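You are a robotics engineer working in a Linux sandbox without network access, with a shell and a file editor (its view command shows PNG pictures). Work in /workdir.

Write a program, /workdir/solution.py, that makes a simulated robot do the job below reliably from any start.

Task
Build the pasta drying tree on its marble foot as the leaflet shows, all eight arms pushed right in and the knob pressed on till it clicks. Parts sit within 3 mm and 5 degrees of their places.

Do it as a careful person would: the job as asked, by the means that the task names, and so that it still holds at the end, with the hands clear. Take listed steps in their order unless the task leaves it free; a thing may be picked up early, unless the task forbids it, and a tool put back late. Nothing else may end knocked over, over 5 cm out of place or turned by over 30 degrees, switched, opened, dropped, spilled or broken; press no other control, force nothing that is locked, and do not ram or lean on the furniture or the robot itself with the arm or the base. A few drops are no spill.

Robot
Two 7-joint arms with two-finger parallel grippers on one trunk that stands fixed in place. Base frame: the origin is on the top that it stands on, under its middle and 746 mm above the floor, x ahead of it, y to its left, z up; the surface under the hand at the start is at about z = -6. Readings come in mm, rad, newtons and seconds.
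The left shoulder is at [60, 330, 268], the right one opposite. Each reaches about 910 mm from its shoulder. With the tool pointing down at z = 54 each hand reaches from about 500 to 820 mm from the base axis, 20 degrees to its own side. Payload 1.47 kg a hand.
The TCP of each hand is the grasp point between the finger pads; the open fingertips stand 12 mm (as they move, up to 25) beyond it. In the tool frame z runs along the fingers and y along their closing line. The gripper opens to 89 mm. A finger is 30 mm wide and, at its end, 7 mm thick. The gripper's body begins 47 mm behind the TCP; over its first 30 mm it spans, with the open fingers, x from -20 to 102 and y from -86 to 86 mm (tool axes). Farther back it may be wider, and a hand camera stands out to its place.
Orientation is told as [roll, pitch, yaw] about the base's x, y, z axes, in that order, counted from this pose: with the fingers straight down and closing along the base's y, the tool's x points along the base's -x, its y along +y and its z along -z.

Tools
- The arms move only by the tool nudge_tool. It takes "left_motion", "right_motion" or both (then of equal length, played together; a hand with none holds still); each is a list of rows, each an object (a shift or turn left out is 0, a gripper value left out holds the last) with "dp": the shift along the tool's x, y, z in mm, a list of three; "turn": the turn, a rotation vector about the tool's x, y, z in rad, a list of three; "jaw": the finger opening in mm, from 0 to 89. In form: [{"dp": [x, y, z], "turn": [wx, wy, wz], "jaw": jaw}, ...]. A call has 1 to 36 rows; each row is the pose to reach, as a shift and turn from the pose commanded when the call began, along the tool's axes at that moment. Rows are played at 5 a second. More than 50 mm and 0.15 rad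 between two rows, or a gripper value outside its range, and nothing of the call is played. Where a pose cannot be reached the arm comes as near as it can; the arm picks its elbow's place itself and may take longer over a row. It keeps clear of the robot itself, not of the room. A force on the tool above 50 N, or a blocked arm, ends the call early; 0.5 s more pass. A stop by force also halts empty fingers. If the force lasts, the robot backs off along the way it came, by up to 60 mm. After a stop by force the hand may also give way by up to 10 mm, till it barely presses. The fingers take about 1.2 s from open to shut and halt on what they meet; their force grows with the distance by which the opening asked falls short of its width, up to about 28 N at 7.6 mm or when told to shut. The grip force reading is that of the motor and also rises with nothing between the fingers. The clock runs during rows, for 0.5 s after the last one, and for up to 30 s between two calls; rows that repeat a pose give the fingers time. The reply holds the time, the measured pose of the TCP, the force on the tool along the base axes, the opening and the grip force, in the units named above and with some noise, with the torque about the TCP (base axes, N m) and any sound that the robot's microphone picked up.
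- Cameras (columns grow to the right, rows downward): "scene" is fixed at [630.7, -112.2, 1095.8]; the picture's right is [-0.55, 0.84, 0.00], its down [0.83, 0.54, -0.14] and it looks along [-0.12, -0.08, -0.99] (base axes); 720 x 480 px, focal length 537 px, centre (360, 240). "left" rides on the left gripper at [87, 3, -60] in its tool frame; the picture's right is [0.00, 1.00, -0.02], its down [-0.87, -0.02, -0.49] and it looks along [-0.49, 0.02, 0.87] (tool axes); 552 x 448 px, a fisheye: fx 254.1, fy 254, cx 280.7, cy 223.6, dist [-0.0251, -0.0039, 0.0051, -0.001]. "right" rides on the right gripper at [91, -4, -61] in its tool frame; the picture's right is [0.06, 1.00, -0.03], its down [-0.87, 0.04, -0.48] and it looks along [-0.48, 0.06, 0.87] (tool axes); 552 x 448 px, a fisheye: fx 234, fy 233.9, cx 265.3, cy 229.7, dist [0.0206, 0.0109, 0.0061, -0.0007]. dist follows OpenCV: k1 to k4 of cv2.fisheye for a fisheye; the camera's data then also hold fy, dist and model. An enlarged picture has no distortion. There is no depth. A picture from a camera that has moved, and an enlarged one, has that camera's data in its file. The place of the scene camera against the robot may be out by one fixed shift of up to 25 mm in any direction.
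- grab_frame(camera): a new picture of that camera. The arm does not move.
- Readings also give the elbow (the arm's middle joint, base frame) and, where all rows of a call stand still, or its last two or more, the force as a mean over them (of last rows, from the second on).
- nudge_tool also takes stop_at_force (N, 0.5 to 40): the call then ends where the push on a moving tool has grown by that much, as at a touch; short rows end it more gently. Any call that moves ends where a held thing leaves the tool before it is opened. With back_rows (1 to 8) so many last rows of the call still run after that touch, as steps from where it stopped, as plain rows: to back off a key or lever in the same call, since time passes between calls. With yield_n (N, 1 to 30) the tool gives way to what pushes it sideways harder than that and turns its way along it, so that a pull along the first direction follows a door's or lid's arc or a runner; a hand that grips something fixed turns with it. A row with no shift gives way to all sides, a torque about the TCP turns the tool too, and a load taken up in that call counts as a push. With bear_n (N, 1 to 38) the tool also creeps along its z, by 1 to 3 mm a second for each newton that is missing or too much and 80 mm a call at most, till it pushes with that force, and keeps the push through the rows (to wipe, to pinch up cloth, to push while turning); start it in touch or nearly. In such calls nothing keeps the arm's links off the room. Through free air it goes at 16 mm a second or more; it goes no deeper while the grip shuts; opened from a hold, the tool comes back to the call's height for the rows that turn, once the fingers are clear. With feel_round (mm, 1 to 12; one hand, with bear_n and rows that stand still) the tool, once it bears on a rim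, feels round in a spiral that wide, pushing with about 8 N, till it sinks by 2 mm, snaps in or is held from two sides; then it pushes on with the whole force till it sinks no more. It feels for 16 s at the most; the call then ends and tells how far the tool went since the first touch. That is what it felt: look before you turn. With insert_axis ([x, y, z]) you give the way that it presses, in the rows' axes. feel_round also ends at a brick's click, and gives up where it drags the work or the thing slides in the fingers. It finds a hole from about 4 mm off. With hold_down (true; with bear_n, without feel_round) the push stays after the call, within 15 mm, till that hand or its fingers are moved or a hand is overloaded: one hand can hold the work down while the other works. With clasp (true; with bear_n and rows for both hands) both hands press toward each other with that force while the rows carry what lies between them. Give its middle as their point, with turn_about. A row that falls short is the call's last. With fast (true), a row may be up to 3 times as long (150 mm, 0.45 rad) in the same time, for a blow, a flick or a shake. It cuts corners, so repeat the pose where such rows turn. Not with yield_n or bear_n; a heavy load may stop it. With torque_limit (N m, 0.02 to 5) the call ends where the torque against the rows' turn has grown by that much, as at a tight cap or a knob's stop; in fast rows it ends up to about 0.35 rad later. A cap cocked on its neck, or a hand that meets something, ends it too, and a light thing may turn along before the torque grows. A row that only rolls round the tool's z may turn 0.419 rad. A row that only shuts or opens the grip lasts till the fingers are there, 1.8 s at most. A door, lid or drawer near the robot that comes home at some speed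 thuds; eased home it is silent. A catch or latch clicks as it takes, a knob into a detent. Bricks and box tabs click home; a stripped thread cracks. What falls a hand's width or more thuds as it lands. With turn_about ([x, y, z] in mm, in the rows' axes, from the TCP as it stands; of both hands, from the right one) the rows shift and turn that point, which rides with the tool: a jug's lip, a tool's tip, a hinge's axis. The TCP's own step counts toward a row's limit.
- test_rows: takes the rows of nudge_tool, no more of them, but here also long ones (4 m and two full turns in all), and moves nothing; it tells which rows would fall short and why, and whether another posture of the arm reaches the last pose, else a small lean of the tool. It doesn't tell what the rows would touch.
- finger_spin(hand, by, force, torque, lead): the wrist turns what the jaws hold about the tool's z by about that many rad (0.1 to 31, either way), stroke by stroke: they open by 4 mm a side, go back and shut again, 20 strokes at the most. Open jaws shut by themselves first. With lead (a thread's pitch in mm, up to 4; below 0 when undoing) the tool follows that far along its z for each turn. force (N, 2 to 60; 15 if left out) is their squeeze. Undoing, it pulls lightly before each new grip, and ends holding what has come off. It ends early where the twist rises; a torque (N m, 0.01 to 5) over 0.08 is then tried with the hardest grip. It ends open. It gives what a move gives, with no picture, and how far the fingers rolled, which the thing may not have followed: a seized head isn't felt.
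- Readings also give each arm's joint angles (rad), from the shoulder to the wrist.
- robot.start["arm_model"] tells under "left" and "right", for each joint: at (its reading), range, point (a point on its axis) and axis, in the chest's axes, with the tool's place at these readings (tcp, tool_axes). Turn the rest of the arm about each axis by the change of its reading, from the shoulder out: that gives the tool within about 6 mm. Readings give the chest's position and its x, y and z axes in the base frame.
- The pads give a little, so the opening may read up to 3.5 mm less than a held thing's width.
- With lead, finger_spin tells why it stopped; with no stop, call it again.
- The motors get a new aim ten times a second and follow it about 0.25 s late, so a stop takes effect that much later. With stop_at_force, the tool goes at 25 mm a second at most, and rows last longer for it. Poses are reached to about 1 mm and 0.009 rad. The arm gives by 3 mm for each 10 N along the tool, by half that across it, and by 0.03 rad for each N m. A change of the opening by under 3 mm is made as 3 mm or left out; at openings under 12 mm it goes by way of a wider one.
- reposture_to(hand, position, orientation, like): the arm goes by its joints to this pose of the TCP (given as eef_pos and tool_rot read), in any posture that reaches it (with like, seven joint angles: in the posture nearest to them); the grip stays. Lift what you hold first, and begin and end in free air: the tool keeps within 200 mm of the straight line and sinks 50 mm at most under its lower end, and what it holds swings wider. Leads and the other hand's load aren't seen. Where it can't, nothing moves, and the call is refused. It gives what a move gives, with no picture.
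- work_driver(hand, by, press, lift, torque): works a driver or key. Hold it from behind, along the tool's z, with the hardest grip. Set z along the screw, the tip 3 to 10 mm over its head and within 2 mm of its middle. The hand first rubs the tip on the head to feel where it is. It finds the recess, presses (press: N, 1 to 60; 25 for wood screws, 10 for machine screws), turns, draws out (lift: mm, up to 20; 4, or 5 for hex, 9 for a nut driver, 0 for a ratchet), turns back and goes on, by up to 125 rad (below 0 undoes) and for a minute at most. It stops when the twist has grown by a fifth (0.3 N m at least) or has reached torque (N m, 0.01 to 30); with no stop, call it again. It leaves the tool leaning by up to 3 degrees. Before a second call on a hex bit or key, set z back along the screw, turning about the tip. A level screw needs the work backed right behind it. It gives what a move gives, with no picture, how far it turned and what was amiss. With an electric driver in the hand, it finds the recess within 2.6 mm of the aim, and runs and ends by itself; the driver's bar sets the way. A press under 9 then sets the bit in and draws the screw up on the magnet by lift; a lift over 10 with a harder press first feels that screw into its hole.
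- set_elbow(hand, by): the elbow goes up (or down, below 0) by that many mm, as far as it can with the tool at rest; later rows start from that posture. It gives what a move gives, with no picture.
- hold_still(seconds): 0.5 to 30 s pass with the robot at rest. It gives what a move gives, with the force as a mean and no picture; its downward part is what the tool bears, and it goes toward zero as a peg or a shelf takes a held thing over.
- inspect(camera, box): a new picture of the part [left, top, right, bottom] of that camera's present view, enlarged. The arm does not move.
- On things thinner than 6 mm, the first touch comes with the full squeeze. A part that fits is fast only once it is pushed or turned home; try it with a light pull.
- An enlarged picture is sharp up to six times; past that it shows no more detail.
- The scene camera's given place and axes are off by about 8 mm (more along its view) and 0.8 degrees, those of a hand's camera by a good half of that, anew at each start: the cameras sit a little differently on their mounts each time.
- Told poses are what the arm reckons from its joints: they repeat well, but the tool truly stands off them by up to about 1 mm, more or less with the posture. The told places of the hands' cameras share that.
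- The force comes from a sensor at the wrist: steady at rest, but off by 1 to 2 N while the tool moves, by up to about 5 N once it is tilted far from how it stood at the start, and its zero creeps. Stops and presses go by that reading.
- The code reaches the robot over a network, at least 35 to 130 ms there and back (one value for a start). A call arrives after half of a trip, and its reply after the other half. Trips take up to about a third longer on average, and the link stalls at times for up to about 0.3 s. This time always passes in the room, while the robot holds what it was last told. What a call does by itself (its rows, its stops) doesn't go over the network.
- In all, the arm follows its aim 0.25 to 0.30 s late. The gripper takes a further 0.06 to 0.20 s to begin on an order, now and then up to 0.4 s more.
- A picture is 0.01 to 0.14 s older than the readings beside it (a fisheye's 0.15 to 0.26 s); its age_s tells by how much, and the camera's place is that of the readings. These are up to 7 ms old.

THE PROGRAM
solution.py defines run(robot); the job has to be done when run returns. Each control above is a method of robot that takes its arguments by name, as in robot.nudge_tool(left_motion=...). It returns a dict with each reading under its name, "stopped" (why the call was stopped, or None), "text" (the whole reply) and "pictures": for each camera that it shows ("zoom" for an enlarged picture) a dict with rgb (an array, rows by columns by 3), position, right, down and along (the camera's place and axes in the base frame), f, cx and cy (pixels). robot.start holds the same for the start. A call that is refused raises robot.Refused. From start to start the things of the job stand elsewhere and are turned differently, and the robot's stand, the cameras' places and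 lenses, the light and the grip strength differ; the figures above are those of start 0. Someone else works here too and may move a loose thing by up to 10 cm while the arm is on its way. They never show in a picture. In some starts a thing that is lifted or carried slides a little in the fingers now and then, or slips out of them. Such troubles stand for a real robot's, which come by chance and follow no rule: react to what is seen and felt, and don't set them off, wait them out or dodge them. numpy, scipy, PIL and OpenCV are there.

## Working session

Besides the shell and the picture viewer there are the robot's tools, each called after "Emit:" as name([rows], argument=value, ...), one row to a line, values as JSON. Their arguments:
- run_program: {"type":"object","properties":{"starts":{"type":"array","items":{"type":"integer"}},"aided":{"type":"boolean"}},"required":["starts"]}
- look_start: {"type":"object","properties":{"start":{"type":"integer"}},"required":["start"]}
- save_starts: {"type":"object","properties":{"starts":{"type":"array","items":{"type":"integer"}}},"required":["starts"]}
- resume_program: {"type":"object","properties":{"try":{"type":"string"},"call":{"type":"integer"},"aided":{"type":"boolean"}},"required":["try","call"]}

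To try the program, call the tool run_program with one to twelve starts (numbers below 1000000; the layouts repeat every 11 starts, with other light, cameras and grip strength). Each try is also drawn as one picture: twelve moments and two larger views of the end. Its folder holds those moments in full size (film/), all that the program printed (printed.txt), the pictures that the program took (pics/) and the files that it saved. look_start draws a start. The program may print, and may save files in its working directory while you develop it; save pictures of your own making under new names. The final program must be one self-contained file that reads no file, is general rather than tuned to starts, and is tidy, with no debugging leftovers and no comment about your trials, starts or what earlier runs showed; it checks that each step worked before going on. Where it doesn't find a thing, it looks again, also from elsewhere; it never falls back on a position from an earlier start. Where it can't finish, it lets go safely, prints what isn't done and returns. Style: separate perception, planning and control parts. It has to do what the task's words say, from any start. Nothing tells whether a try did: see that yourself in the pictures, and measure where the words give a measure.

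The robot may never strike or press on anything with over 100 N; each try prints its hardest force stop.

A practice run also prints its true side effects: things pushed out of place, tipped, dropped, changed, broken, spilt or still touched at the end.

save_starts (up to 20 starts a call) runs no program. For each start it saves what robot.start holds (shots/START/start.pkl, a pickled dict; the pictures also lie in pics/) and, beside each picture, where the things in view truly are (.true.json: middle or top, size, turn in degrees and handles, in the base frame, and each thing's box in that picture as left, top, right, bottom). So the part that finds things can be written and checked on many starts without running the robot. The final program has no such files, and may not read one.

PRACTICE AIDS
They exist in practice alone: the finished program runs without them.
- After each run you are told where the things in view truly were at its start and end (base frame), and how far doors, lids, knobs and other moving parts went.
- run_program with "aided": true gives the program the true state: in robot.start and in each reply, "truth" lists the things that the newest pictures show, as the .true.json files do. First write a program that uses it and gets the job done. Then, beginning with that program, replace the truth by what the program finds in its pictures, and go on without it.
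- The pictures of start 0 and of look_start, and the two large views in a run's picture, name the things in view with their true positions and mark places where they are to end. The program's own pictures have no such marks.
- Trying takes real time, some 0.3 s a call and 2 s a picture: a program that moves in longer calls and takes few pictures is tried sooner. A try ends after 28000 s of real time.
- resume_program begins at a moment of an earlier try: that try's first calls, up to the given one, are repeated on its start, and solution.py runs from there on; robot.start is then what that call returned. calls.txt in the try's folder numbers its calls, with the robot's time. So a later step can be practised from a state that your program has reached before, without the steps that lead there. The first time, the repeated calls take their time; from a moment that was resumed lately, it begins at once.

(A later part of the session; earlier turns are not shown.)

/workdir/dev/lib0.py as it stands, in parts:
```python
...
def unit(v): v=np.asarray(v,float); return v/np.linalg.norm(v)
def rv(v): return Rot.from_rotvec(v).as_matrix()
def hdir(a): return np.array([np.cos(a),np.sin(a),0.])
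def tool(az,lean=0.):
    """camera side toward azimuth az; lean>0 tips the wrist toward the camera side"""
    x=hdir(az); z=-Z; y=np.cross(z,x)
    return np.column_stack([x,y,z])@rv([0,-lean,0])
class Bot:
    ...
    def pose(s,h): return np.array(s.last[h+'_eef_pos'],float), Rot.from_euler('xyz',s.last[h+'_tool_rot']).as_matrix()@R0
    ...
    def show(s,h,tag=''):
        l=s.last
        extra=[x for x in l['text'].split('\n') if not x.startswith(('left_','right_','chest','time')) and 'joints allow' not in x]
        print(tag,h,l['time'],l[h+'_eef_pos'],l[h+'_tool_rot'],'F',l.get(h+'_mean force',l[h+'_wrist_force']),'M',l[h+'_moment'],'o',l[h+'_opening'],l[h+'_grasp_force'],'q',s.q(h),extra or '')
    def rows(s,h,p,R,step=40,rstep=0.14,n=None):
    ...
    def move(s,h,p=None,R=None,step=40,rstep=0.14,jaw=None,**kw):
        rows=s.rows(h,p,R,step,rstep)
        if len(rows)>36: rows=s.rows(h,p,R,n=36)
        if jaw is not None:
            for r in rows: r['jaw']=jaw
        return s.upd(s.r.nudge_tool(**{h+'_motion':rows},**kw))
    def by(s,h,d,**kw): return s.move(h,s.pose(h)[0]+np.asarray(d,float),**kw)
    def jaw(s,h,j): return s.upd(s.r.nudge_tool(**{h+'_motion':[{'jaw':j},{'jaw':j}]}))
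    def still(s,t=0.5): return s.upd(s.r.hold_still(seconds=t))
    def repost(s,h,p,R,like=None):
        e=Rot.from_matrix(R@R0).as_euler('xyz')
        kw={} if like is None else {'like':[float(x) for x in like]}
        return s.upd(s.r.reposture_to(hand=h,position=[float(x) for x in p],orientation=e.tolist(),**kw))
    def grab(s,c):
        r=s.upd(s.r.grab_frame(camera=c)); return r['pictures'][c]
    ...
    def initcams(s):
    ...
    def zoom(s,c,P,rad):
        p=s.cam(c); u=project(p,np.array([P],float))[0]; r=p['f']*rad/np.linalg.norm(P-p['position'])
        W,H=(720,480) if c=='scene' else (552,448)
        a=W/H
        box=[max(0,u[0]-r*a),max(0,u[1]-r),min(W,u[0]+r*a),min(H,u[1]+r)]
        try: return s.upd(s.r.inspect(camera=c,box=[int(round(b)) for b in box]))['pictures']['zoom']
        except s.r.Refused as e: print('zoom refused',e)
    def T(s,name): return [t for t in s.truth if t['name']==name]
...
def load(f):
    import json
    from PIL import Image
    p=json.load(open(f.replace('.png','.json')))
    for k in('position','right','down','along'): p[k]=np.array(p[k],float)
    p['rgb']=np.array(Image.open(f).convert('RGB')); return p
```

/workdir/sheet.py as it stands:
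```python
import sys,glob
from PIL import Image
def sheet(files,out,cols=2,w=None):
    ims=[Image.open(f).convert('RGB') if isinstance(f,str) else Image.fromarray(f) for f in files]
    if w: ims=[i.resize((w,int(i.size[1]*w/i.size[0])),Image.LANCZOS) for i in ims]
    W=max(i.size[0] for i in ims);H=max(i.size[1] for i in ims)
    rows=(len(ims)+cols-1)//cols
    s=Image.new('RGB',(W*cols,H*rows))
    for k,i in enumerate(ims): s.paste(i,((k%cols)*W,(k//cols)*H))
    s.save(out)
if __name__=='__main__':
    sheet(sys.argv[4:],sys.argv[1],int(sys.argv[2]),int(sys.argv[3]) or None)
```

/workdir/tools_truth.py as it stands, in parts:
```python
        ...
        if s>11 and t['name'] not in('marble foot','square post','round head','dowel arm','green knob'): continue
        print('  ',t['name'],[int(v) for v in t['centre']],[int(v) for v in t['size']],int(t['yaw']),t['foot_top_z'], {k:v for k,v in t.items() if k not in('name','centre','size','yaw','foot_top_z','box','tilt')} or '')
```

View /workdir/pics/a.png

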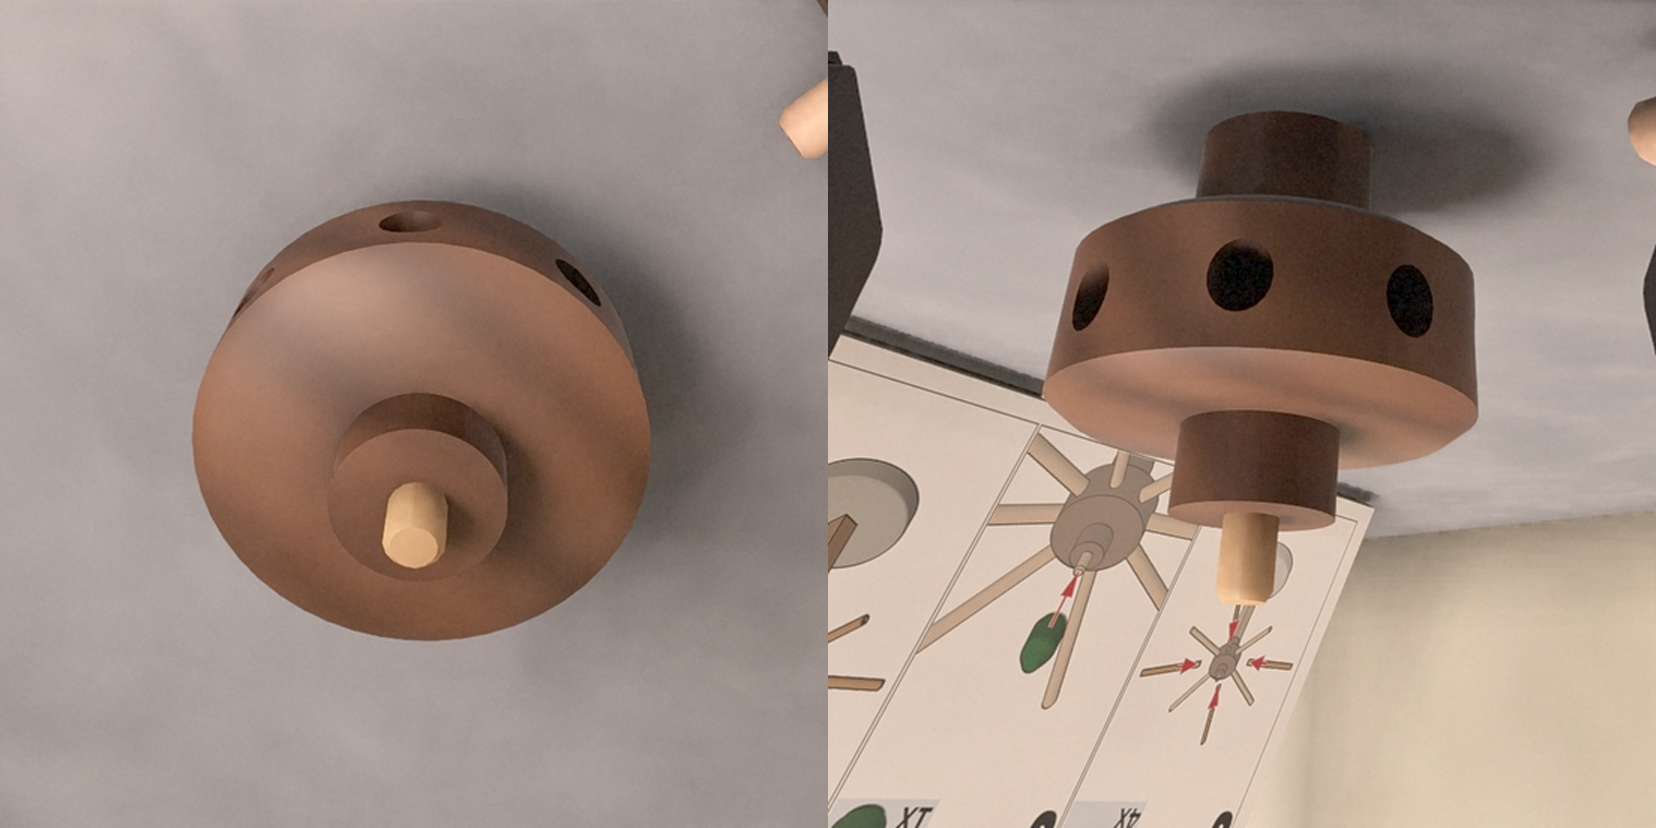

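```bash
cd /workdir; cat > dev/kin0.py <<'E'
def skew(a): return np.array([[0,-a[2],a[1]],[a[2],0,-a[0]],[-a[1],a[0],0]])
class Kin:
    def __init__(s,start,h):
        m=start['arm_model'][h]; C=np.array(start['chest axes']).T; c=np.array(start['chest position'])
        s.at=np.array(m['at']); s.lo,s.hi=np.array(m['range']).T
        s.pt=np.array(m['point'])@C.T+c; s.ax=np.array([unit(a) for a in m['axis']])@C.T
        s.tcp=C@np.array(m['tcp'])+c; s.R=C@np.array(m['tool_axes']).T
        s.K=[skew(a) for a in s.ax]; s.K2=[k@k for k in s.K]
    def fk(s,q):
        R=np.eye(3); t=np.zeros(3); P=[];A=[]
        for i in range(7):
            P.append(R@s.pt[i]+t); A.append(R@s.ax[i]); d=q[i]-s.at[i]
            Ri=np.eye(3)+np.sin(d)*s.K[i]+(1-np.cos(d))*s.K2[i]
            t=t+R@(s.pt[i]-Ri@s.pt[i]); R=R@Ri
        return R@s.tcp+t,R@s.R,np.array(P),np.array(A)
    def ik(s,p,R,q,pull=0.,it=60,qref=None):
        q=np.array(q,float)
        for _ in range(it):
            t,Rc,P,A=s.fk(q)
            e=np.r_[(p-t)/1000,Rot.from_matrix(R@Rc.T).as_rotvec()*0.3]
            J=np.vstack([np.cross(A,t-P).T/1000,A.T*0.3])
            Ji=J.T@np.linalg.inv(J@J.T+1e-5*np.eye(6)); dq=Ji@e
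            if pull:
                g=np.zeros(7); g[2]=-q[2]
                dq+=pull*(np.eye(7)-Ji@J)@g
            dq*=min(1,0.3/max(np.abs(dq).max(),1e-9)); q=np.clip(q+dq,s.lo,s.hi)
            if np.abs(dq).max()<1e-4: break
        return q,np.linalg.norm(e)*1000
    def best(s,p,R):
        out=[]; sg=np.sign(s.ax[0][2]); az=np.arctan2(p[1]-s.pt[0][1],p[0]-s.pt[0][0])
        for q5 in (0,-1.5,1.5):
          for q7 in (-2,0,2):
            q,e=s.ik(np.asarray(p,float),R,[sg*az,0,0,2.2,q5,1.1,q7],pull=0.5,it=100)
            if e<0.5: out.append(q)
        out.sort(key=lambda q:abs(q[2])*2+abs(q[4])*0.3+max(0,abs(q[6])-2.5)*3)
        return out[0] if out else None
E
cat > dev/m2.py <<'E'
exec(open('dev/lib0.py').read()); exec(open('dev/kin0.py').read())
st=pickle.load(open('shots/2/start.pkl','rb'))
def follow(k,q,p1,R1):
    p0,Rs,_,_=k.fk(q); w=Rot.from_matrix(Rs.T@R1).as_rotvec()
    for f in np.linspace(0,1,40): q,e=k.ik(p0+(np.array(p1)-p0)*f,Rs@rv(w*f),q)
    return q
k=Kin(st,'right'); q=np.array(st['right_joint angles']); print(q)
q=follow(k,q,[484,-317,140],tool(np.pi/2)); print(q,'[ 1.4  -0.14 -1.35  2.34 -0.19  0.84 -1.4 ]')
q=follow(k,q,[484,-217,50],tool(np.pi/2,.3)); print(q,'[ 1.37  0.51 -1.    2.25  0.23  0.73 -1.35]')
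print(k.fk([ 1.37,0.51,-1.,2.25,0.23,0.73,-1.35])[:2])
print(k.fk(np.zeros(7)))
k=Kin(st,'left'); q=np.array(st['left_joint angles']); print(q)
q=follow(k,q,[400,250,130],tool(np.pi)); print(q,'[ 0.29 -0.26 -0.06  2.62 -0.02  0.78 -2.9 ]')
print(k.fk(np.zeros(7)))
for s in range(20):
    st=pickle.load(open(f'shots/{s}/start.pkl','rb')); print(s,np.array(st['left_joint angles']),np.array(st['right_joint angles']), st['arm_model']['right']['axis'][0])
E
python3 dev/m2.py
```

```text
[ 1.33 -0.73 -1.03  2.28 -0.63  1.34 -2.53]
[ 1.41 -0.13 -1.36  2.34 -0.18  0.84 -1.4 ] [ 1.4  -0.14 -1.35  2.34 -0.19  0.84 -1.4 ]
[ 1.39  0.52 -1.03  2.26  0.25  0.73 -1.37] [ 1.37  0.51 -1.    2.25  0.23  0.73 -1.35]
(array([ 486.38, -211.05,   50.76]), array([[-0.  ,  1.  ,  0.  ],
       [ 0.96,  0.01, -0.29],
       [-0.29,  0.  , -0.96]]))
(array([ -41.29, -330.02, 1150.53]), array([[-1., -0., -0.],
       [ 0., -1.,  0.],
       [-0.,  0.,  1.]]), array([[  59.73, -330.13,  268.  ],
       [  59.74, -330.13,  268.  ],
       [  59.74, -330.14,  561.  ],
       [ 112.21, -330.12,  561.08],
       [  34.68, -330.08,  903.66],
       [  34.68, -330.08,  903.66],
       [ -41.3 , -330.03, 1000.73]]), array([[ 0.,  0.,  1.],
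       [ 0.,  1.,  0.],
       [ 0.,  0.,  1.],
       [ 0.,  1., -0.],
       [-0.,  0.,  1.],
       [ 0.,  1., -0.],
       [-0.,  0.,  1.]]))
[ 0.43 -0.01  0.14  1.99  0.    1.16 -2.57]
[ 0.29 -0.26 -0.06  2.61 -0.02  0.78 -2.9 ] [ 0.29 -0.26 -0.06  2.62 -0.02  0.78 -2.9 ]
(array([ -40.79,  329.92, 1150.44]), array([[-1., -0.,  0.],
       [ 0., -1.,  0.],
       [ 0.,  0.,  1.]]), array([[  60.06,  329.87,  268.  ],
       [  60.06,  329.87,  268.  ],
       [  60.12,  329.92,  561.01],
       [ 112.57,  329.82,  561.08],
       [  35.1 ,  329.85,  903.65],
       [  35.1 ,  329.85,  903.65],
       [ -40.84,  329.9 , 1000.64]]), array([[ 0.,  0., -1.],
       [ 0.,  1.,  0.],
       [-0., -0., -1.],
       [ 0.,  1., -0.],
       [-0., -0., -1.],
       [ 0.,  1., -0.],
       [-0., -0., -1.]]))
0 [ 0.73  0.07  0.13  1.77 -0.01  1.29 -2.28] [-1.14 -0.33  0.76  2.    0.23  1.39  2.69] [0.0, 0.0, 1.0]
1 [ 0.65 -0.18  0.04  1.96  0.01  1.37 -2.46] [ 1.06 -0.77 -0.62  2.29 -0.42  1.52 -2.54] [0.0, 0.0, 1.0]
2 [ 0.43 -0.01  0.14  1.99  0.    1.16 -2.57] [ 1.33 -0.73 -1.03  2.28 -0.63  1.34 -2.53] [0.0, 0.0, 1.0]
3 [ 1.22 -0.73 -0.85  2.3  -0.53  1.4  -2.52] [ 0.94 -0.34 -0.28  2.14 -0.1   1.33 -2.45] [0.0, 0.0, 1.0]
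4 [-1.37 -0.26  0.    2.14  0.    1.26  1.78] [ 0.6  -0.14  0.12  1.95  0.02  1.33 -2.44] [0.0, 0.0, 1.0]
5 [ 0.76 -0.22 -0.08  1.93 -0.02  1.43 -2.46] [ 1.26 -0.8  -0.98  2.31 -0.65  1.39 -2.55] [0.0, 0.0, 1.0]
6 [ 0.75 -0.27 -0.09  2.11 -0.03  1.29 -2.48] [ 1.61 -0.69 -1.28  2.01 -0.67  1.4  -2.6 ] [0.0, 0.0, 1.0]
7 [ 1.07 -0.47 -0.41  2.13 -0.18  1.45 -2.42] [ 1.65 -0.63 -1.15  2.17 -0.59  1.3  -2.4 ] [0.0, 0.0, 1.0]
8 [ 1.   -0.36 -0.34  2.18 -0.12  1.31 -2.43] [ 1.06 -0.61 -0.43  2.23 -0.24  1.48 -2.41] [0.0, 0.0, 1.0]
9 [ 0.82 -0.2  -0.35  2.15 -0.07  1.18 -2.63] [ 1.02 -0.46 -0.38  2.15 -0.17  1.43 -2.44] [0.0, 0.0, 1.0]
10 [ 0.6  -0.17  0.09  1.95  0.02  1.36 -2.45] [-1.07 -0.29  0.76  2.04  0.21  1.33  2.76] [0.0, 0.0, 1.0]
11 [ 0.46  0.12  0.22  1.73 -0.03  1.29 -2.46] [-1.23 -0.27  0.85  2.17  0.23  1.16  2.66] [0.0, 0.0, 1.0]
12 [ 0.42 -0.04  0.14  1.95  0.01  1.23 -2.59] [ 1.35 -0.89 -0.91  2.25 -0.66  1.55 -2.45] [0.0, 0.0, 1.0]
13 [ 0.44  0.03  0.17  1.87 -0.01  1.24 -2.53] [ 1.42 -0.86 -0.96  2.28 -0.67  1.48 -2.4 ] [0.0, 0.0, 1.0]
14 [ 0.78 -0.48 -0.39  2.14 -0.18  1.46 -2.7 ] [ 0.47 -0.    0.1   1.98  0.    1.16 -2.57] [0.0, 0.0, 1.0]
15 [ 1.62 -1.22 -0.7   2.17 -0.72  1.98 -2.13] [ 0.54  0.08  0.11  1.8  -0.01  1.26 -2.49] [0.0, 0.0, 1.0]
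16 [ 0.76 -0.25 -0.09  2.09 -0.02  1.3  -2.47] [-1.55 -0.3   0.46  2.09  0.13  1.32  2.  ] [0.0, 0.0, 1.0]
17 [ 0.55 -0.05  0.01  1.94  0.    1.25 -2.59] [-1.23 -0.23  0.93  2.15  0.2   1.14  2.75] [0.0, 0.0, 1.0]
18 [ 0.84 -0.26 -0.18  2.12 -0.05  1.28 -2.46] [ 1.47 -0.74 -1.11  2.22 -0.66  1.36 -2.49] [0.0, 0.0, 1.0]
19 [ 0.82 -0.2  -0.35  2.17 -0.07  1.16 -2.63] [ 1.08 -0.72 -0.62  2.23 -0.39  1.54 -2.54] [0.0, 0.0, 1.0]
```

```bash
cd /workdir; cat > dev/e2.py <<'E'
def run(robot):
    b=Bot(robot); b.initcams(); K={h:Kin(robot.start,h) for h in('left','right')}
    def go(h,p,R):
        q=K[h].best(p,R); t=b.last['time']; b.repost(h,p,R,q); b.show(h,'go'); print('   want',q,'fk err',K[h].fk(b.q(h))[0]-b.pose(h)[0],'err',b.pose(h)[0]-p)
    s=0.931; T=-6.
    foot=np.array([366,-98,T+26*s]); pc=np.array([376,114,T+13*s]); d=np.radians
    h='left'
    R=tool(d(-49),d(-45)); u=hdir(d(131))
    g=pc+u*30+Z*19
    go(h,g+Z*100,R); b.jaw(h,55)
    b.move(h,g,R,step=25); b.move(h,g,R); b.show(h,'at'); b.grab(h)
    b.jaw(h,0); b.show(h,'shut'); p,Rg=b.pose(h)
    tip=Rg.T@(pc-u*90*s-p); tip[1]=0; print('tip',tip)
    b.by(h,[0,0,150]); b.still(); b.show(h,'lift')
    R=tool(d(116),d(45))
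    go(h,foot+Z*50-R@tip,R)
    b.move(h,foot+Z*6-R@tip,R); b.move(h,foot+Z*5-R@tip,R); b.still(); b.show(h,'above'); b.grab(h); b.zoom(h,foot,30); b.zoom('scene',foot+Z*10,40)
    b.by(h,[0,0,-30],step=2,stop_at_force=5); b.show(h,'push')
    for k in range(10):
        b.by(h,[0,0,-2]); b.show(h,'step')
        if abs(b.last[h+'_wrist_force'][2])>30: break
    b.zoom('scene',foot+Z*10,40)
    b.by(h,[0,0,3]); b.jaw(h,60); b.show(h,'open')
    b.move(h,b.pose(h)[0]-R[:,2]*70); b.zoom('scene',foot+Z*90,120)
E
cat dev/lib0.py dev/kin0.py dev/e2.py > solution.py
```

```text
(no output)
```

Emit:
run_program(starts=[2], aided=true)

```text
start 2: the program crashed; ended at 13 s after 9 calls; force stops 0; side effects: yd tree post is still touched; picture: runs/006_start2/film.png
truly, at the start (base frame, mm): marble foot middle [366.0, -98.0, 6.0], turned 26.0 degrees; square post middle [376.0, 114.0, 6.0], turned 41.0 degrees; round head middle [484.0, -317.0, 30.0], turned 143.0 degrees; dowel arm middle [678.0, -294.0, 10.0], turned -135.0 degrees; dowel arm middle [664.0, -272.0, 10.0], turned -135.0 degrees; dowel arm middle [623.0, -239.0, 10.0], turned -135.0 degrees; dowel arm middle [595.0, -211.0, 10.0], turned -135.0 degrees; dowel arm middle [224.0, 126.0, 10.0], turned -139.0 degrees; dowel arm middle [198.0, 156.0, 10.0], turned -139.0 degrees; dowel arm middle [172.0, 186.0, 10.0], turned -139.0 degrees; dowel arm middle [138.0, 232.0, 6.0], turned -145.0 degrees; green knob middle [182.0, -158.0, 8.0], turned 26.0 degrees; dowel rest middle [636.0, -253.0, 2.0], turned 135.0 degrees; leaflet middle [335.0, -579.0, 124.0], turned 128.0 degrees; dowel rest middle [185.0, 171.0, 2.0], turned 131.0 degrees
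truly, at the end (base frame, mm): marble foot middle [366.0, -98.0, 6.0], turned 26.0 degrees; square post middle [375.0, 115.0, 156.0], turned -144.0 degrees; round head middle [484.0, -317.0, 30.0], turned 143.0 degrees; dowel arm middle [678.0, -294.0, 10.0], turned -135.0 degrees; dowel arm middle [664.0, -272.0, 10.0], turned -135.0 degrees; dowel arm middle [623.0, -239.0, 10.0], turned -135.0 degrees; dowel arm middle [595.0, -211.0, 10.0], turned -135.0 degrees; dowel arm middle [224.0, 126.0, 10.0], turned -139.0 degrees; dowel arm middle [198.0, 156.0, 10.0], turned -139.0 degrees; dowel arm middle [172.0, 186.0, 10.0], turned -139.0 degrees; dowel arm middle [138.0, 232.0, 6.0], turned -145.0 degrees; green knob middle [182.0, -158.0, 8.0], turned 26.0 degrees; dowel rest middle [185.0, 171.0, 2.0], turned 131.0 degrees; dowel rest middle [636.0, -253.0, 2.0], turned 135.0 degrees; leaflet middle [335.0, -579.0, 124.0], turned 128.0 degrees
go left 4.5 [356.5, 136.7, 125.4] [0.001, 0.784, 2.29] F [0.6, 0.2, -0.1] M [-0.02, 0.04, -0.05] o 88.8 0.1 q [ 0.16 -0.14 -0.1   3.06 -0.99 -0.63  0.26] 
   want [ 0.06 -0.13 -0.    3.06 -0.99 -0.65  0.26] fk err [-0.44 -0.33 -0.31] err [0.18 0.06 0.3 ]
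at left 8.5 [355.8, 136.1, 24.6] [0.001, 0.784, 2.288] F [-0.2, 0.3, -0.4] M [-0.07, -0.05, -0.02] o 54.8 0.1 q [ 0.18  0.53  0.07  3.   -0.44 -1.1  -0.27] 
shut left 10.5 [355.6, 136.2, 25.1] [-0.005, 0.787, 2.283] F [-0.07, 0.05, 0.19] M [0.09, 0.12, 0.02] o 24.0 28.3 q [ 0.18  0.53  0.07  3.   -0.44 -1.11 -0.28] 
tip [66.97  0.   94.1 ]
lift left 13.0 [356.2, 136.9, 174.3] [0.0, 0.785, 2.281] F [-0.01, -0.04, -1.06] M [-0.02, 0.0, -0.01] o 24.0 28.1 q [ 0.06 -0.33 -0.07  2.91 -1.57 -0.55  0.85] 
Traceback (most recent call last):
  File "solution.py", line 146, in run
    go(h,foot+Z*50-R@tip,R)
    ~~^^^^^^^^^^^^^^^^^^^^^
  File "solution.py", line 134, in go
    q=K[h].best(p,R); t=b.last['time']; b.repost(h,p,R,q); b.show(h,'go'); print('   want',q,'fk err',K[h].fk(b.q(h))[0]-b.pose(h)[0],'err',b.pose(h)[0]-p)
                                        ~~~~~~~~^^^^^^^^^
  File "solution.py", line 43, in repost
    return s.upd(s.r.reposture_to(hand=h,position=[float(x) for x in p],orientation=e.tolist(),**kw))
                 ~~~~~~~~~~~~~~~~^^^^^^^^^^^^^^^^^^^^^^^^^^^^^^^^^^^^^^^^^^^^^^^^^^^^^^^^^^^^^^^^^^^
Refused: it found no way there; nothing moved
```

```bash
cd /workdir; sed -i "s/R=tool(d(-49),d(-45)); u=hdir(d(131))/R=tool(d(131),d(-45)); u=hdir(d(-49))/; s/    go(h,foot+Z\*50-R@tip,R)/    b.move(h,foot+Z*50-R@tip,R); b.show(h)/; s/R=tool(d(116),d(45))/R=tool(d(206),d(45))/" dev/e2.py; cat > dev/m2.py <<'E'
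exec(open('dev/lib0.py').read()); exec(open('dev/kin0.py').read())
st=pickle.load(open('shots/2/start.pkl','rb')); d=np.radians
k=Kin(st,'left')
print(k.best([396,91,125],tool(d(131),d(-45))),k.best([396,91,25],tool(d(131),d(-45))))
for a in (26,116,206,296): print(a,k.best([366,-98,170],tool(d(a),d(45))))
E
python3 dev/m2.py
```

```text
[ 0.69  0.58 -0.    1.6  -0.12  1.74  3.01] [ 0.69  0.74 -0.    1.64 -0.12  1.54  3.03]
26 [0.66 0.49 0.   1.66 0.69 1.45 0.86]
116 [ 0.69  0.11 -0.    2.47 -1.03 -0.35 -2.45]
206 [ 1.24  0.33 -0.    1.92 -0.86  1.19 -0.98]
296 None
```

```bash
cd /workdir; sed -i "s/R=tool(d(206),d(45))/R=tool(d(26),d(45))/" dev/e2.py; python3 - <<'E'
s=open('/workdir/dev/e2.py').read()
s=s.replace("    go(h,g+Z*100,R); b.jaw(h,55)","""    q1=K[h].best(g+Z*100,R); q0=b.q(h)
    for f in (.25,.5,.75,1):
        q=q0+(q1-q0)*f; t,Rq,_,_=K[h].fk(q); b.repost(h,t,Rq,q); b.show(h,'hop'); print('  want',q)
    b.jaw(h,55)""")
open('/workdir/dev/e2.py','w').write(s)
E
cat dev/lib0.py dev/kin0.py dev/e2.py > solution.py
```

```text
(no output)
```

Emit:
run_program(starts=[2], aided=true)

```text
start 2: the program ran to its end; ended at 38 s after 34 calls; force stops 0; side effects: none; picture: runs/007_start2/film.png
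truly, at the start (base frame, mm): marble foot middle [366.0, -98.0, 6.0], turned 26.0 degrees; square post middle [376.0, 114.0, 6.0], turned 41.0 degrees; round head middle [484.0, -317.0, 30.0], turned 143.0 degrees; dowel arm middle [678.0, -294.0, 10.0], turned -135.0 degrees; dowel arm middle [664.0, -272.0, 10.0], turned -135.0 degrees; dowel arm middle [623.0, -239.0, 10.0], turned -135.0 degrees; dowel arm middle [595.0, -211.0, 10.0], turned -135.0 degrees; dowel arm middle [224.0, 126.0, 10.0], turned -139.0 degrees; dowel arm middle [198.0, 156.0, 10.0], turned -139.0 degrees; dowel arm middle [172.0, 186.0, 10.0], turned -139.0 degrees; dowel arm middle [138.0, 232.0, 6.0], turned -145.0 degrees; green knob middle [182.0, -158.0, 8.0], turned 26.0 degrees; dowel rest middle [636.0, -253.0, 2.0], turned 135.0 degrees; leaflet middle [335.0, -579.0, 124.0], turned 128.0 degrees; dowel rest middle [185.0, 171.0, 2.0], turned 131.0 degrees
truly, at the end (base frame, mm): 
   94.16]
lift left 17.8 [395.6, 91.6, 175.5] [-0.012, 0.787, -0.857] F [-0.34, -0.43, -0.02] M [-0.02, -0.11, -0.04] o 24.3 28.5 q [ 0.72  0.52 -0.04  1.54 -0.1   1.85  2.98] 
 left 21.8 [383.6, -89.5, 181.7] [0.0, -0.785, -2.689] F [-0.5, 0.3, -0.5] M [-0.06, -0.04, 0.05] o 24.3 27.1 q [0.36 0.53 0.34 1.61 0.53 1.43 0.95] 
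above left 24.7 [384.2, -89.4, 137.3] [0.0, -0.784, -2.688] F [-0.67, -0.53, -1.27] M [0.01, -0.02, -0.02] o 24.3 27.6 q [0.37 0.59 0.33 1.64 0.53 1.34 0.91] 
push left 26.4 [383.7, -89.5, 136.1] [-0.002, -0.785, -2.688] F [-0.8, -0.4, -0.2] M [0.04, 0.08, -0.06] o 24.3 27.8 q [0.37 0.59 0.33 1.64 0.53 1.34 0.9 ] ["stopped in row 3 (left hand): the force on the tool changed by as much as was asked; the commanded pose now lies on the row's line, as far along as the tool got"]
step left 27.2 [383.9, -89.6, 136.0] [-0.004, -0.787, -2.688] F [-1.2, 0.5, 4.1] M [0.09, 0.19, -0.1] o 24.3 27.8 q [0.37 0.59 0.33 1.64 0.53 1.35 0.91] 
step left 28.0 [384.1, -89.8, 136.0] [-0.007, -0.787, -2.686] F [-2.1, 1.8, 8.3] M [0.17, 0.28, -0.08] o 24.3 27.6 q [0.37 0.6  0.33 1.64 0.53 1.35 0.91] 
step left 28.8 [384.2, -89.4, 136.1] [-0.004, -0.791, -2.69] F [-2.5, 2.0, 11.8] M [0.14, 0.36, -0.08] o 24.3 27.5 q [0.37 0.6  0.33 1.64 0.53 1.35 0.9 ] 
step left 29.6 [384.4, -89.9, 136.1] [-0.005, -0.791, -2.688] F [-2.8, 3.0, 15.8] M [0.22, 0.38, -0.07] o 24.3 27.9 q [0.37 0.6  0.33 1.63 0.53 1.35 0.91] 
step left 30.4 [383.4, -89.1, 125.7] [0.0, -0.784, -2.69] F [-0.4, -0.7, -1.1] M [0.0, -0.01, -0.02] o 24.3 28.3 q [0.37 0.6  0.33 1.66 0.53 1.32 0.89] 
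step left 31.3 [383.5, -88.9, 124.4] [0.0, -0.784, -2.69] F [-0.3, -0.5, -1.0] M [-0.03, 0.0, -0.01] o 24.3 27.9 q [0.37 0.61 0.33 1.66 0.53 1.32 0.89] 
step left 32.1 [383.7, -89.0, 122.3] [0.0, -0.784, -2.69] F [-0.4, -0.5, -1.1] M [0.0, 0.0, -0.02] o 24.3 27.9 q [0.37 0.61 0.33 1.66 0.53 1.32 0.89] 
step left 32.9 [383.6, -89.0, 120.7] [0.0, -0.784, -2.69] F [-0.4, -0.4, -0.9] M [0.01, -0.02, -0.01] o 24.3 28.1 q [0.37 0.61 0.33 1.66 0.53 1.31 0.89] 
step left 33.7 [383.7, -89.2, 119.8] [0.0, -0.784, -2.69] F [-1.1, 0.1, 2.3] M [0.0, -0.02, 0.0] o 24.3 27.8 q [0.37 0.61 0.33 1.66 0.53 1.31 0.89] 
step left 34.6 [384.0, -89.4, 119.8] [-0.003, -0.785, -2.688] F [-2.1, 1.7, 6.6] M [0.08, 0.08, 0.0] o 24.3 27.7 q [0.37 0.62 0.33 1.65 0.52 1.32 0.89] 
open left 37.1 [383.9, -89.3, 119.8] [-0.002, -0.784, -2.688] F [-0.81, -0.18, -0.21] M [-0.02, -0.04, 0.02] o 60.5 0.1 q [0.37 0.61 0.33 1.66 0.53 1.31 0.89]
```

```bash
cd /workdir; head -12 runs/007_start2/printed.txt; P=runs/007_start2/pics; python3 sheet.py pics/a.png 3 480 $(ls $P/*.png | tail -6)
```

```text
hop left 2.5 [443.4, 73.7, 211.6] [0.176, -0.08, 1.349] F [-0.4, -0.6, 0.2] M [0.08, -0.07, -0.02] o 88.8 0.1 q [ 0.47  0.14  0.13  1.89 -0.03  1.3  -1.17] 
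  want [ 0.5   0.14  0.1   1.89 -0.03  1.3  -1.18]
hop left 4.8 [428.5, 77.4, 177.7] [-0.12, -0.374, 2.73] F [0.1, -0.2, 0.3] M [0.02, 0.0, 0.0] o 88.8 0.1 q [ 0.59  0.29  0.04  1.79 -0.05  1.45  0.21] 
  want [ 0.56  0.28  0.07  1.8  -0.06  1.45  0.22]
hop left 7.2 [411.6, 82.9, 148.9] [-0.583, 0.08, -2.239] F [-0.1, -0.1, 0.5] M [-0.02, -0.04, 0.0] o 88.8 0.0 q [ 0.64  0.43  0.02  1.7  -0.08  1.59  1.61] 
  want [ 0.63  0.43  0.03  1.7  -0.09  1.59  1.61]
hop left 9.5 [395.6, 90.9, 124.4] [0.005, 0.784, -0.853] F [0.1, -0.5, 0.4] M [0.02, -0.01, 0.0] o 88.8 0.0 q [ 0.7   0.57 -0.01  1.61 -0.12  1.74  3.  ] 
  want [ 0.69  0.57 -0.    1.61 -0.12  1.74  3.01]
at left 13.4 [395.2, 91.7, 25.4] [-0.012, 0.787, -0.857] F [0.3, 0.1, 0.6] M [-0.03, -0.02, 0.01] o 54.8 0.5 q [ 0.7   0.74 -0.02  1.64 -0.1   1.54  3.01] 
shut left 15.3 [395.7, 91.6, 25.5] [-0.01, 0.787, -0.855] F [-0.26, 0.26, 2.36] M [-0.11, -0.01, 0.04] o 24.3 27.8 q [ 0.7   0.74 -0.02  1.64 -0.1   1.54  3.01] 
tip [66.47  0.   94.16]
lift left 17.8 [395.6, 91.6, 175.5] [-0.012, 0.787, -0.857] F [-0.34, -0.43, -0.02] M [-0.02, -0.11, -0.04] o 24.3 28.5 q [ 0.72  0.52 -0.04  1.54 -0.1   1.85  2.98] 
```

View /workdir/pics/a.png

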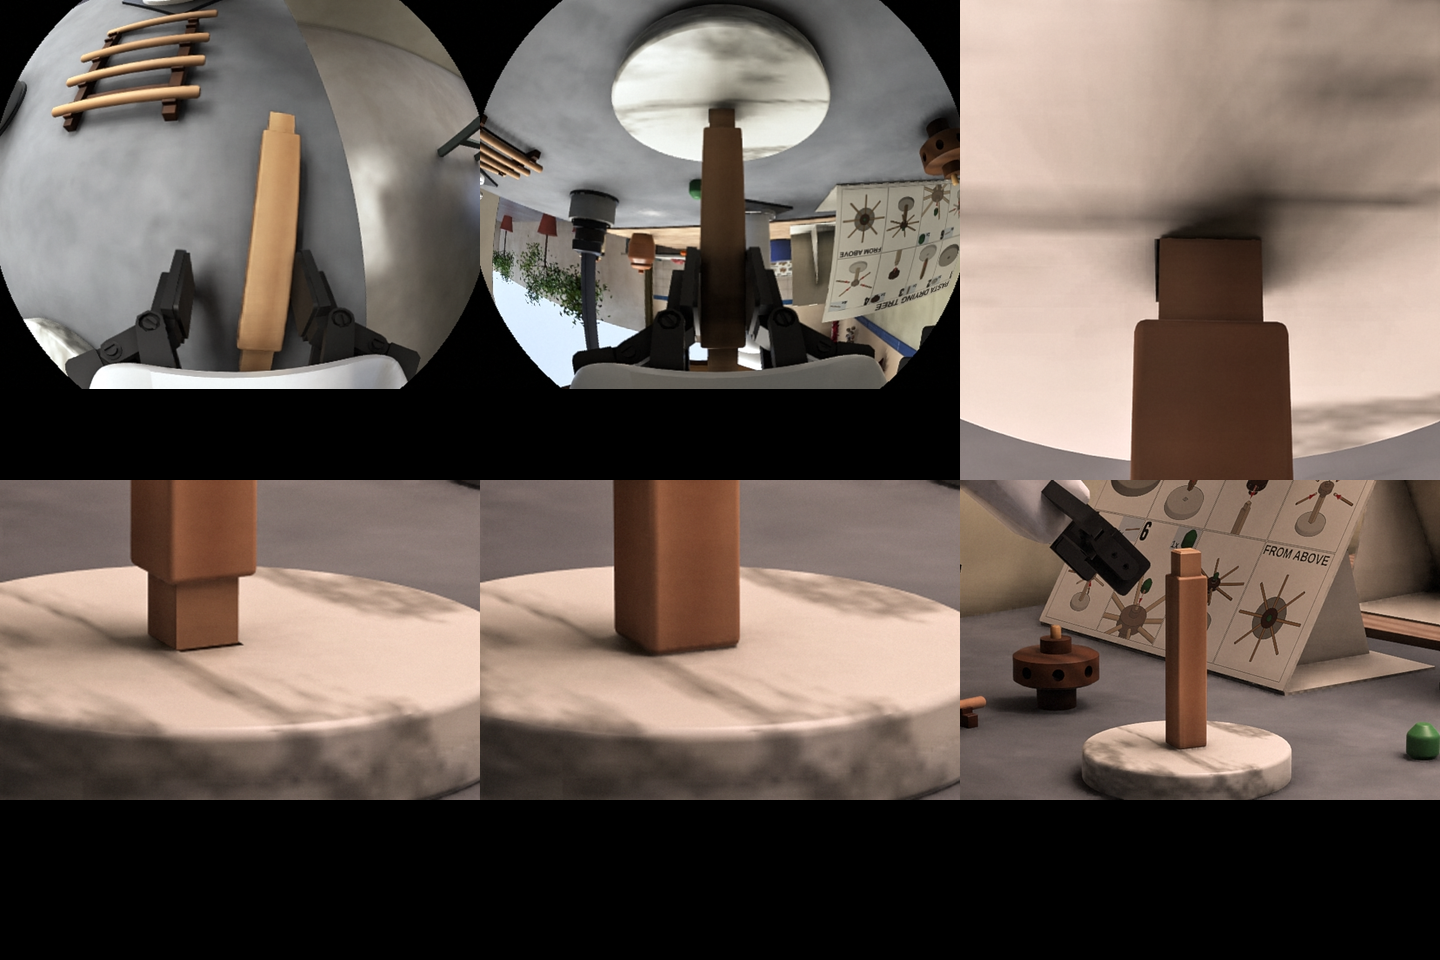

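```bash
cd /workdir; cat > dev/eh.py <<'E'
d=np.radians
def setup(robot):
    b=Bot(robot); st=pickle.load(open('/workdir/shots/2/start.pkl','rb')) if 'arm_model' not in robot.start else robot.start
    b.initcams(); b.K={h:Kin(st,h) for h in('left','right')}
    return b
def go(b,h,p,R):
    K=b.K[h]; q1=K.best(p,R); q0=b.q(h); n=int(np.ceil(np.abs((q1-q0)*[1,1,1,1,1,1,.3]).max()/0.8))
    for k in range(1,n+1):
        q=q0+(q1-q0)*k/n; t,Rq,_,_=K.fk(q); b.repost(h,t,Rq,q)
    b.show(h,'go')
def tr(b,*names):
    b.grab('scene')
    for t in b.truth:
        if any(n in t['name'] for n in names) or t['centre'][2]>40 and t['name']!='leaflet': print('   T',t['name'],t['centre'],t['yaw'],t['tilt'],t['foot_top_z'])
E
cat > dev/e3.py <<'E'
def run(robot):
    b=setup(robot); s=0.931; T=-6.
    tr(b,'foot','head')
    head=np.array(b.T('round head')[0]['centre']); h='right'
    R=tool(d(143-180)); g=np.array([head[0],head[1],T+70])
    go(b,'left',[380,150,200],tool(d(90),d(45)))
    go(b,h,g+Z*80,R); b.jaw(h,55); tr(b,'head')
    head=np.array(b.T('round head')[0]['centre']); g=np.array([head[0],head[1],T+70])
    b.move(h,g,R,step=20); b.move(h,g,R); b.jaw(h,0); b.show(h,'shut'); b.zoom('scene',g-Z*20,60); b.grab(h)
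    b.by(h,[0,0,260]); b.still(); b.show(h,'lift')
    top=np.array([366,-98,T+(26+180-20)*s])
    b.move(h,top+Z*150,tool(d(26-90))); b.show(h); tr(b)
    b.grab('left'); b.zoom('left',top+Z*100,50)
    b.move(h,top+Z*80); b.move(h,top+Z*76,tool(d(26-90))); b.zoom('left',top+Z*20,50)
    b.by(h,[0,0,-30],step=2,stop_at_force=5); b.show(h,'push')
    for k in range(10):
        b.by(h,[0,0,-3]); b.show(h,'step')
        if abs(b.last[h+'_wrist_force'][2])>20: break
    b.zoom('left',top+Z*10,50); tr(b)
E
cat dev/lib0.py dev/kin0.py dev/eh.py dev/e3.py > solution.py
```

```text
(no output)
```

Emit:
resume_program(try="007_start2", call=34, aided=true)

```text
start 2: the program crashed; ended at 39 s after 4 calls; force stops 0; side effects: none; picture: runs/008_start2/film.png
truly, at the start (base frame, mm): marble foot middle [366.0, -98.0, 6.0], turned 26.0 degrees; square post middle [376.0, 114.0, 6.0], turned 41.0 degrees; round head middle [484.0, -317.0, 30.0], turned 143.0 degrees; dowel arm middle [678.0, -294.0, 10.0], turned -135.0 degrees; dowel arm middle [664.0, -272.0, 10.0], turned -135.0 degrees; dowel arm middle [623.0, -239.0, 10.0], turned -135.0 degrees; dowel arm middle [595.0, -211.0, 10.0], turned -135.0 degrees; dowel arm middle [224.0, 126.0, 10.0], turned -139.0 degrees; dowel arm middle [198.0, 156.0, 10.0], turned -139.0 degrees; dowel arm middle [172.0, 186.0, 10.0], turned -139.0 degrees; dowel arm middle [138.0, 232.0, 6.0], turned -145.0 degrees; green knob middle [182.0, -158.0, 8.0], turned 26.0 degrees; dowel rest middle [636.0, -253.0, 2.0], turned 135.0 degrees; leaflet middle [335.0, -579.0, 124.0], turned 128.0 degrees; dowel rest middle [185.0, 171.0, 2.0], turned 131.0 degrees
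truly, at the end (base frame, mm): 
Traceback (most recent call last):
  File "solution.py", line 148, in run
    head=np.array(b.T('round head')[0]['centre']); h='right'
                  ~~~~~~~~~~~~~~~~~^^^
IndexError: list index out of range
```

```bash
cd /workdir; python3 - <<'E'
s=open('/workdir/dev/e3.py').read()
s=s.replace("np.array(b.T('round head')[0]['centre'])","np.array([484.,-317,30])")
open('/workdir/dev/e3.py','w').write(s)
s=open('/workdir/dev/eh.py').read()
s=s.replace("    b.grab('scene')\n    for t in b.truth:","    r=b.r.grab_frame(camera='scene'); print('truth n',len(r.get('truth',[])))\n    for t in r.get('truth',[]):")
open('/workdir/dev/eh.py','w').write(s)
E
cat dev/lib0.py dev/kin0.py dev/eh.py dev/e3.py > solution.py
```

```text
(no output)
```

Emit:
resume_program(try="007_start2", call=34, aided=true)

```text
start 2: the program ran to its end; ended at 68 s after 31 calls; force stops 0; side effects: yd tree head is still touched; picture: runs/009_start2/film.png
truly, at the start (base frame, mm): marble foot middle [366.0, -98.0, 6.0], turned 26.0 degrees; square post middle [376.0, 114.0, 6.0], turned 41.0 degrees; round head middle [484.0, -317.0, 30.0], turned 143.0 degrees; dowel arm middle [678.0, -294.0, 10.0], turned -135.0 degrees; dowel arm middle [664.0, -272.0, 10.0], turned -135.0 degrees; dowel arm middle [623.0, -239.0, 10.0], turned -135.0 degrees; dowel arm middle [595.0, -211.0, 10.0], turned -135.0 degrees; dowel arm middle [224.0, 126.0, 10.0], turned -139.0 degrees; dowel arm middle [198.0, 156.0, 10.0], turned -139.0 degrees; dowel arm middle [172.0, 186.0, 10.0], turned -139.0 degrees; dowel arm middle [138.0, 232.0, 6.0], turned -145.0 degrees; green knob middle [182.0, -158.0, 8.0], turned 26.0 degrees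; dowel rest middle [636.0, -253.0, 2.0], turned 135.0 degrees; leaflet middle [335.0, -579.0, 124.0], turned 128.0 degrees; dowel rest middle [185.0, 171.0, 2.0], turned 131.0 degrees
truly, at the end (base frame, mm): marble foot middle [366.0, -98.0, 6.0], turned 26.0 degrees; square post middle [367.0, -97.0, 84.0], turned -154.0 degrees; round head middle [367.0, -97.0, 185.0], turned 116.0 degrees; dowel arm middle [678.0, -294.0, 10.0], turned -135.0 degrees; dowel arm middle [664.0, -272.0, 10.0], turned -135.0 degrees; dowel arm middle [623.0, -239.0, 10.0], turned -135.0 degrees; dowel arm middle [595.0, -211.0, 10.0], turned -135.0 degrees; dowel arm middle [224.0, 126.0, 10.0], turned -139.0 degrees; dowel arm middle [198.0, 156.0, 10.0], turned -139.0 degrees; dowel arm middle [172.0, 186.0, 10.0], turned -139.0 degrees; dowel arm middle [138.0, 232.0, 6.0], turned -145.0 degrees; green knob middle [182.0, -158.0, 8.0], turned 26.0 degrees; dowel rest middle [185.0, 171.0, 2.0], turned 131.0 degrees; dowel rest middle [636.0, -253.0, 2.0], turned 135.0 degrees
truth n 0
go left 42.0 [379.9, 150.5, 199.8] [0.007, -0.785, -1.576] F [-0.4, -0.1, -0.8] M [-0.09, -0.03, 0.03] o 60.5 0.2 q [ 0.1  -0.38  0.01  2.64  0.97  1.03  1.09] 
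go right 47.2 [483.9, -317.6, 143.7] [-0.001, 0.0, 2.496] F [0.0, 0.1, 0.0] M [0.0, 0.01, 0.0] o 88.8 0.0 q [ 0.15 -0.04 -0.13  2.34 -0.01  0.84  0.68] 
truth n 0
shut right 53.5 [484.9, -317.0, 68.3] [-0.002, 0.005, 2.492] F [-1.98, -1.51, 9.71] M [0.02, 0.1, 0.02] o 28.1 27.0 q [ 0.15  0.13 -0.12  2.41  0.02  0.6   0.66] 
lift right 57.0 [484.9, -316.5, 322.9] [0.0, 0.005, 2.494] F [0.06, 0.16, -0.96] M [-0.02, 0.01, 0.0] o 28.1 27.5 q [ 0.15 -0.19 -0.1   1.97 -0.02  1.35  0.7 ] 
 right 59.2 [365.5, -97.4, 318.7] [0.0, -0.007, 2.028] F [-0.1, 0.0, -1.0] M [0.0, -0.01, 0.01] o 28.1 27.4 q [ 0.28 -0.34  0.31  2.11  0.11  1.36  1.66] 
truth n 0
push right 64.6 [365.5, -97.8, 223.5] [0.0, -0.002, 2.028] F [0.4, -0.2, 0.6] M [0.0, -0.05, 0.0] o 28.1 26.6 q [ 0.28 -0.3   0.34  2.34  0.11  1.08  1.67] ["stopped in row 13 (right hand): the force on the tool changed by as much as was asked; the commanded pose now lies on the row's line, as far along as the tool got"]
step right 65.4 [365.8, -97.5, 223.3] [-0.002, 0.0, 2.027] F [0.4, -0.8, 5.3] M [-0.12, -0.05, -0.01] o 28.1 26.0 q [ 0.28 -0.3   0.34  2.34  0.11  1.08  1.67] 
step right 66.2 [366.2, -97.5, 223.4] [-0.002, -0.002, 2.027] F [-1.3, -0.7, 10.9] M [-0.15, 0.15, 0.0] o 28.1 26.4 q [ 0.28 -0.3   0.34  2.34  0.11  1.08  1.67] 
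step right 67.0 [367.1, -97.0, 223.1] [0.002, -0.004, 2.028] F [-2.7, -1.5, 16.1] M [-0.2, 0.32, 0.01] o 28.1 26.3 q [ 0.28 -0.29  0.34  2.34  0.11  1.08  1.67] 
step right 67.8 [367.6, -96.5, 223.0] [0.001, -0.002, 2.027] F [-3.2, -2.2, 21.4] M [-0.32, 0.43, -0.01] o 28.1 26.0 q [ 0.28 -0.29  0.34  2.33  0.11  1.08  1.67] 
truth n 14
   T square post [367.0, -97.0, 84.0] -154.0 179 [0.0, 168.0]
   T round head [367.0, -97.0, 185.0] 116.0 1 [148.0, 221.0]
```

```bash
cd /workdir; cat runs/009_start2/calls.txt | tail -3; cat > dev/e4.py <<'E'
def run(robot):
    b=setup(robot); s=0.931; T=-6.
    h='right'; b.move(h,[366,-98,226]); b.jaw(h,60); b.by(h,[0,0,60]); b.by(h,[100,-200,0])
    for box in ([440,160,480,205],[352,195,392,240],[395,205,430,245]):
        robot.inspect(camera='scene',box=box)
    h='left'; c=np.array([366,-98,181.]); hole=c+hdir(d(71))*37
    for el in (30,15,5,-5):
        R=tool(d(71),d(55-el)); cam=hole+110*(hdir(d(71))*np.cos(d(el))+Z*np.sin(d(el)))+hdir(d(71))*0
        cam=hole+170*(hdir(d(71))*np.cos(d(el))+Z*np.sin(d(el)))
        b.move(h,cam-R@b.cam0[h]['position'],R); b.show(h); b.zoom(h,hole,30)
    tr(b)
E
cat dev/lib0.py dev/kin0.py dev/eh.py dev/e4.py > solution.py
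```

```text
63 67.8 s nudge_tool
64 67.9 s inspect
65 68.0 s grab_frame
```

Emit:
resume_program(try="009_start2", call=65, aided=true)

```text
start 2: the program ran to its end; ended at 80 s after 18 calls; force stops 0; side effects: none; picture: runs/010_start2/film.png
truly, at the start (base frame, mm): marble foot middle [366.0, -98.0, 6.0], turned 26.0 degrees; square post middle [376.0, 114.0, 6.0], turned 41.0 degrees; round head middle [484.0, -317.0, 30.0], turned 143.0 degrees; dowel arm middle [678.0, -294.0, 10.0], turned -135.0 degrees; dowel arm middle [664.0, -272.0, 10.0], turned -135.0 degrees; dowel arm middle [623.0, -239.0, 10.0], turned -135.0 degrees; dowel arm middle [595.0, -211.0, 10.0], turned -135.0 degrees; dowel arm middle [224.0, 126.0, 10.0], turned -139.0 degrees; dowel arm middle [198.0, 156.0, 10.0], turned -139.0 degrees; dowel arm middle [172.0, 186.0, 10.0], turned -139.0 degrees; dowel arm middle [138.0, 232.0, 6.0], turned -145.0 degrees; green knob middle [182.0, -158.0, 8.0], turned 26.0 degrees; dowel rest middle [636.0, -253.0, 2.0], turned 135.0 degrees; leaflet middle [335.0, -579.0, 124.0], turned 128.0 degrees; dowel rest middle [185.0, 171.0, 2.0], turned 131.0 degrees
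truly, at the end (base frame, mm): marble foot middle [366.0, -98.0, 6.0], turned 26.0 degrees; square post middle [366.0, -98.0, 84.0], turned -154.0 degrees; round head middle [366.0, -97.0, 185.0], turned 116.0 degrees; dowel arm middle [678.0, -294.0, 10.0], turned -135.0 degrees; dowel arm middle [664.0, -272.0, 10.0], turned -135.0 degrees; dowel arm middle [623.0, -239.0, 10.0], turned -135.0 degrees; dowel arm middle [595.0, -211.0, 10.0], turned -135.0 degrees; dowel arm middle [224.0, 126.0, 10.0], turned -139.0 degrees; dowel arm middle [198.0, 156.0, 10.0], turned -139.0 degrees; dowel arm middle [172.0, 186.0, 10.0], turned -139.0 degrees; dowel arm middle [138.0, 232.0, 6.0], turned -145.0 degrees; green knob middle [182.0, -158.0, 8.0], turned 26.0 degrees; dowel rest middle [636.0, -253.0, 2.0], turned 135.0 degrees; dowel rest middle [185.0, 171.0, 2.0], turned 131.0 degrees; leaflet middle [335.0, -579.0, 124.0], turned 128.0 degrees
 left 76.0 [395.7, -29.4, 247.2] [-0.004, -0.435, -1.901] F [-0.2, -0.2, -0.1] M [-0.02, -0.01, 0.0] o 60.5 0.0 q [ 0.27 -0.04  0.39  2.1   0.52  1.    1.63] 
 left 77.2 [399.9, -14.6, 234.2] [0.007, -0.702, -1.909] F [-0.9, 0.5, -0.9] M [-0.15, -0.06, 0.08] o 60.5 0.2 q [ 0.22 -0.04  0.31  2.2   0.86  1.02  1.28] 
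 left 78.3 [404.0, -6.0, 225.0] [0.0, -0.873, -1.897] F [-0.3, 0.1, -0.9] M [-0.13, 0.01, 0.03] o 60.5 0.1 q [ 0.18 -0.    0.26  2.24  1.03  1.09  1.08] 
 left 79.4 [405.9, -0.9, 213.5] [-0.005, -1.044, -1.902] F [-0.4, 0.1, -0.7] M [-0.12, 0.01, 0.05] o 60.5 0.1 q [0.14 0.08 0.22 2.25 1.17 1.19 0.9 ] 
truth n 15
   T square post [366.0, -98.0, 84.0] -154.0 180 [0.0, 167.0]
   T round head [366.0, -97.0, 185.0] 116.0 0 [149.0, 221.0]
```

```bash
cd /workdir; P=runs/010_start2/pics; python3 - <<'E'
import glob,numpy as np
from PIL import Image
from sheet import sheet
fs=sorted(glob.glob('/workdir/runs/010_start2/pics/*zoom.png'))[-7:]
ims=[np.array(Image.open(f).convert('RGB')) for f in fs]
sheet(ims[:3],'pics/a.png',3,520)
sheet([(255*(i/255.)**0.5).astype(np.uint8) for i in ims[3:]],'pics/b.png',4,380)
E
```

```text
(no output)
```

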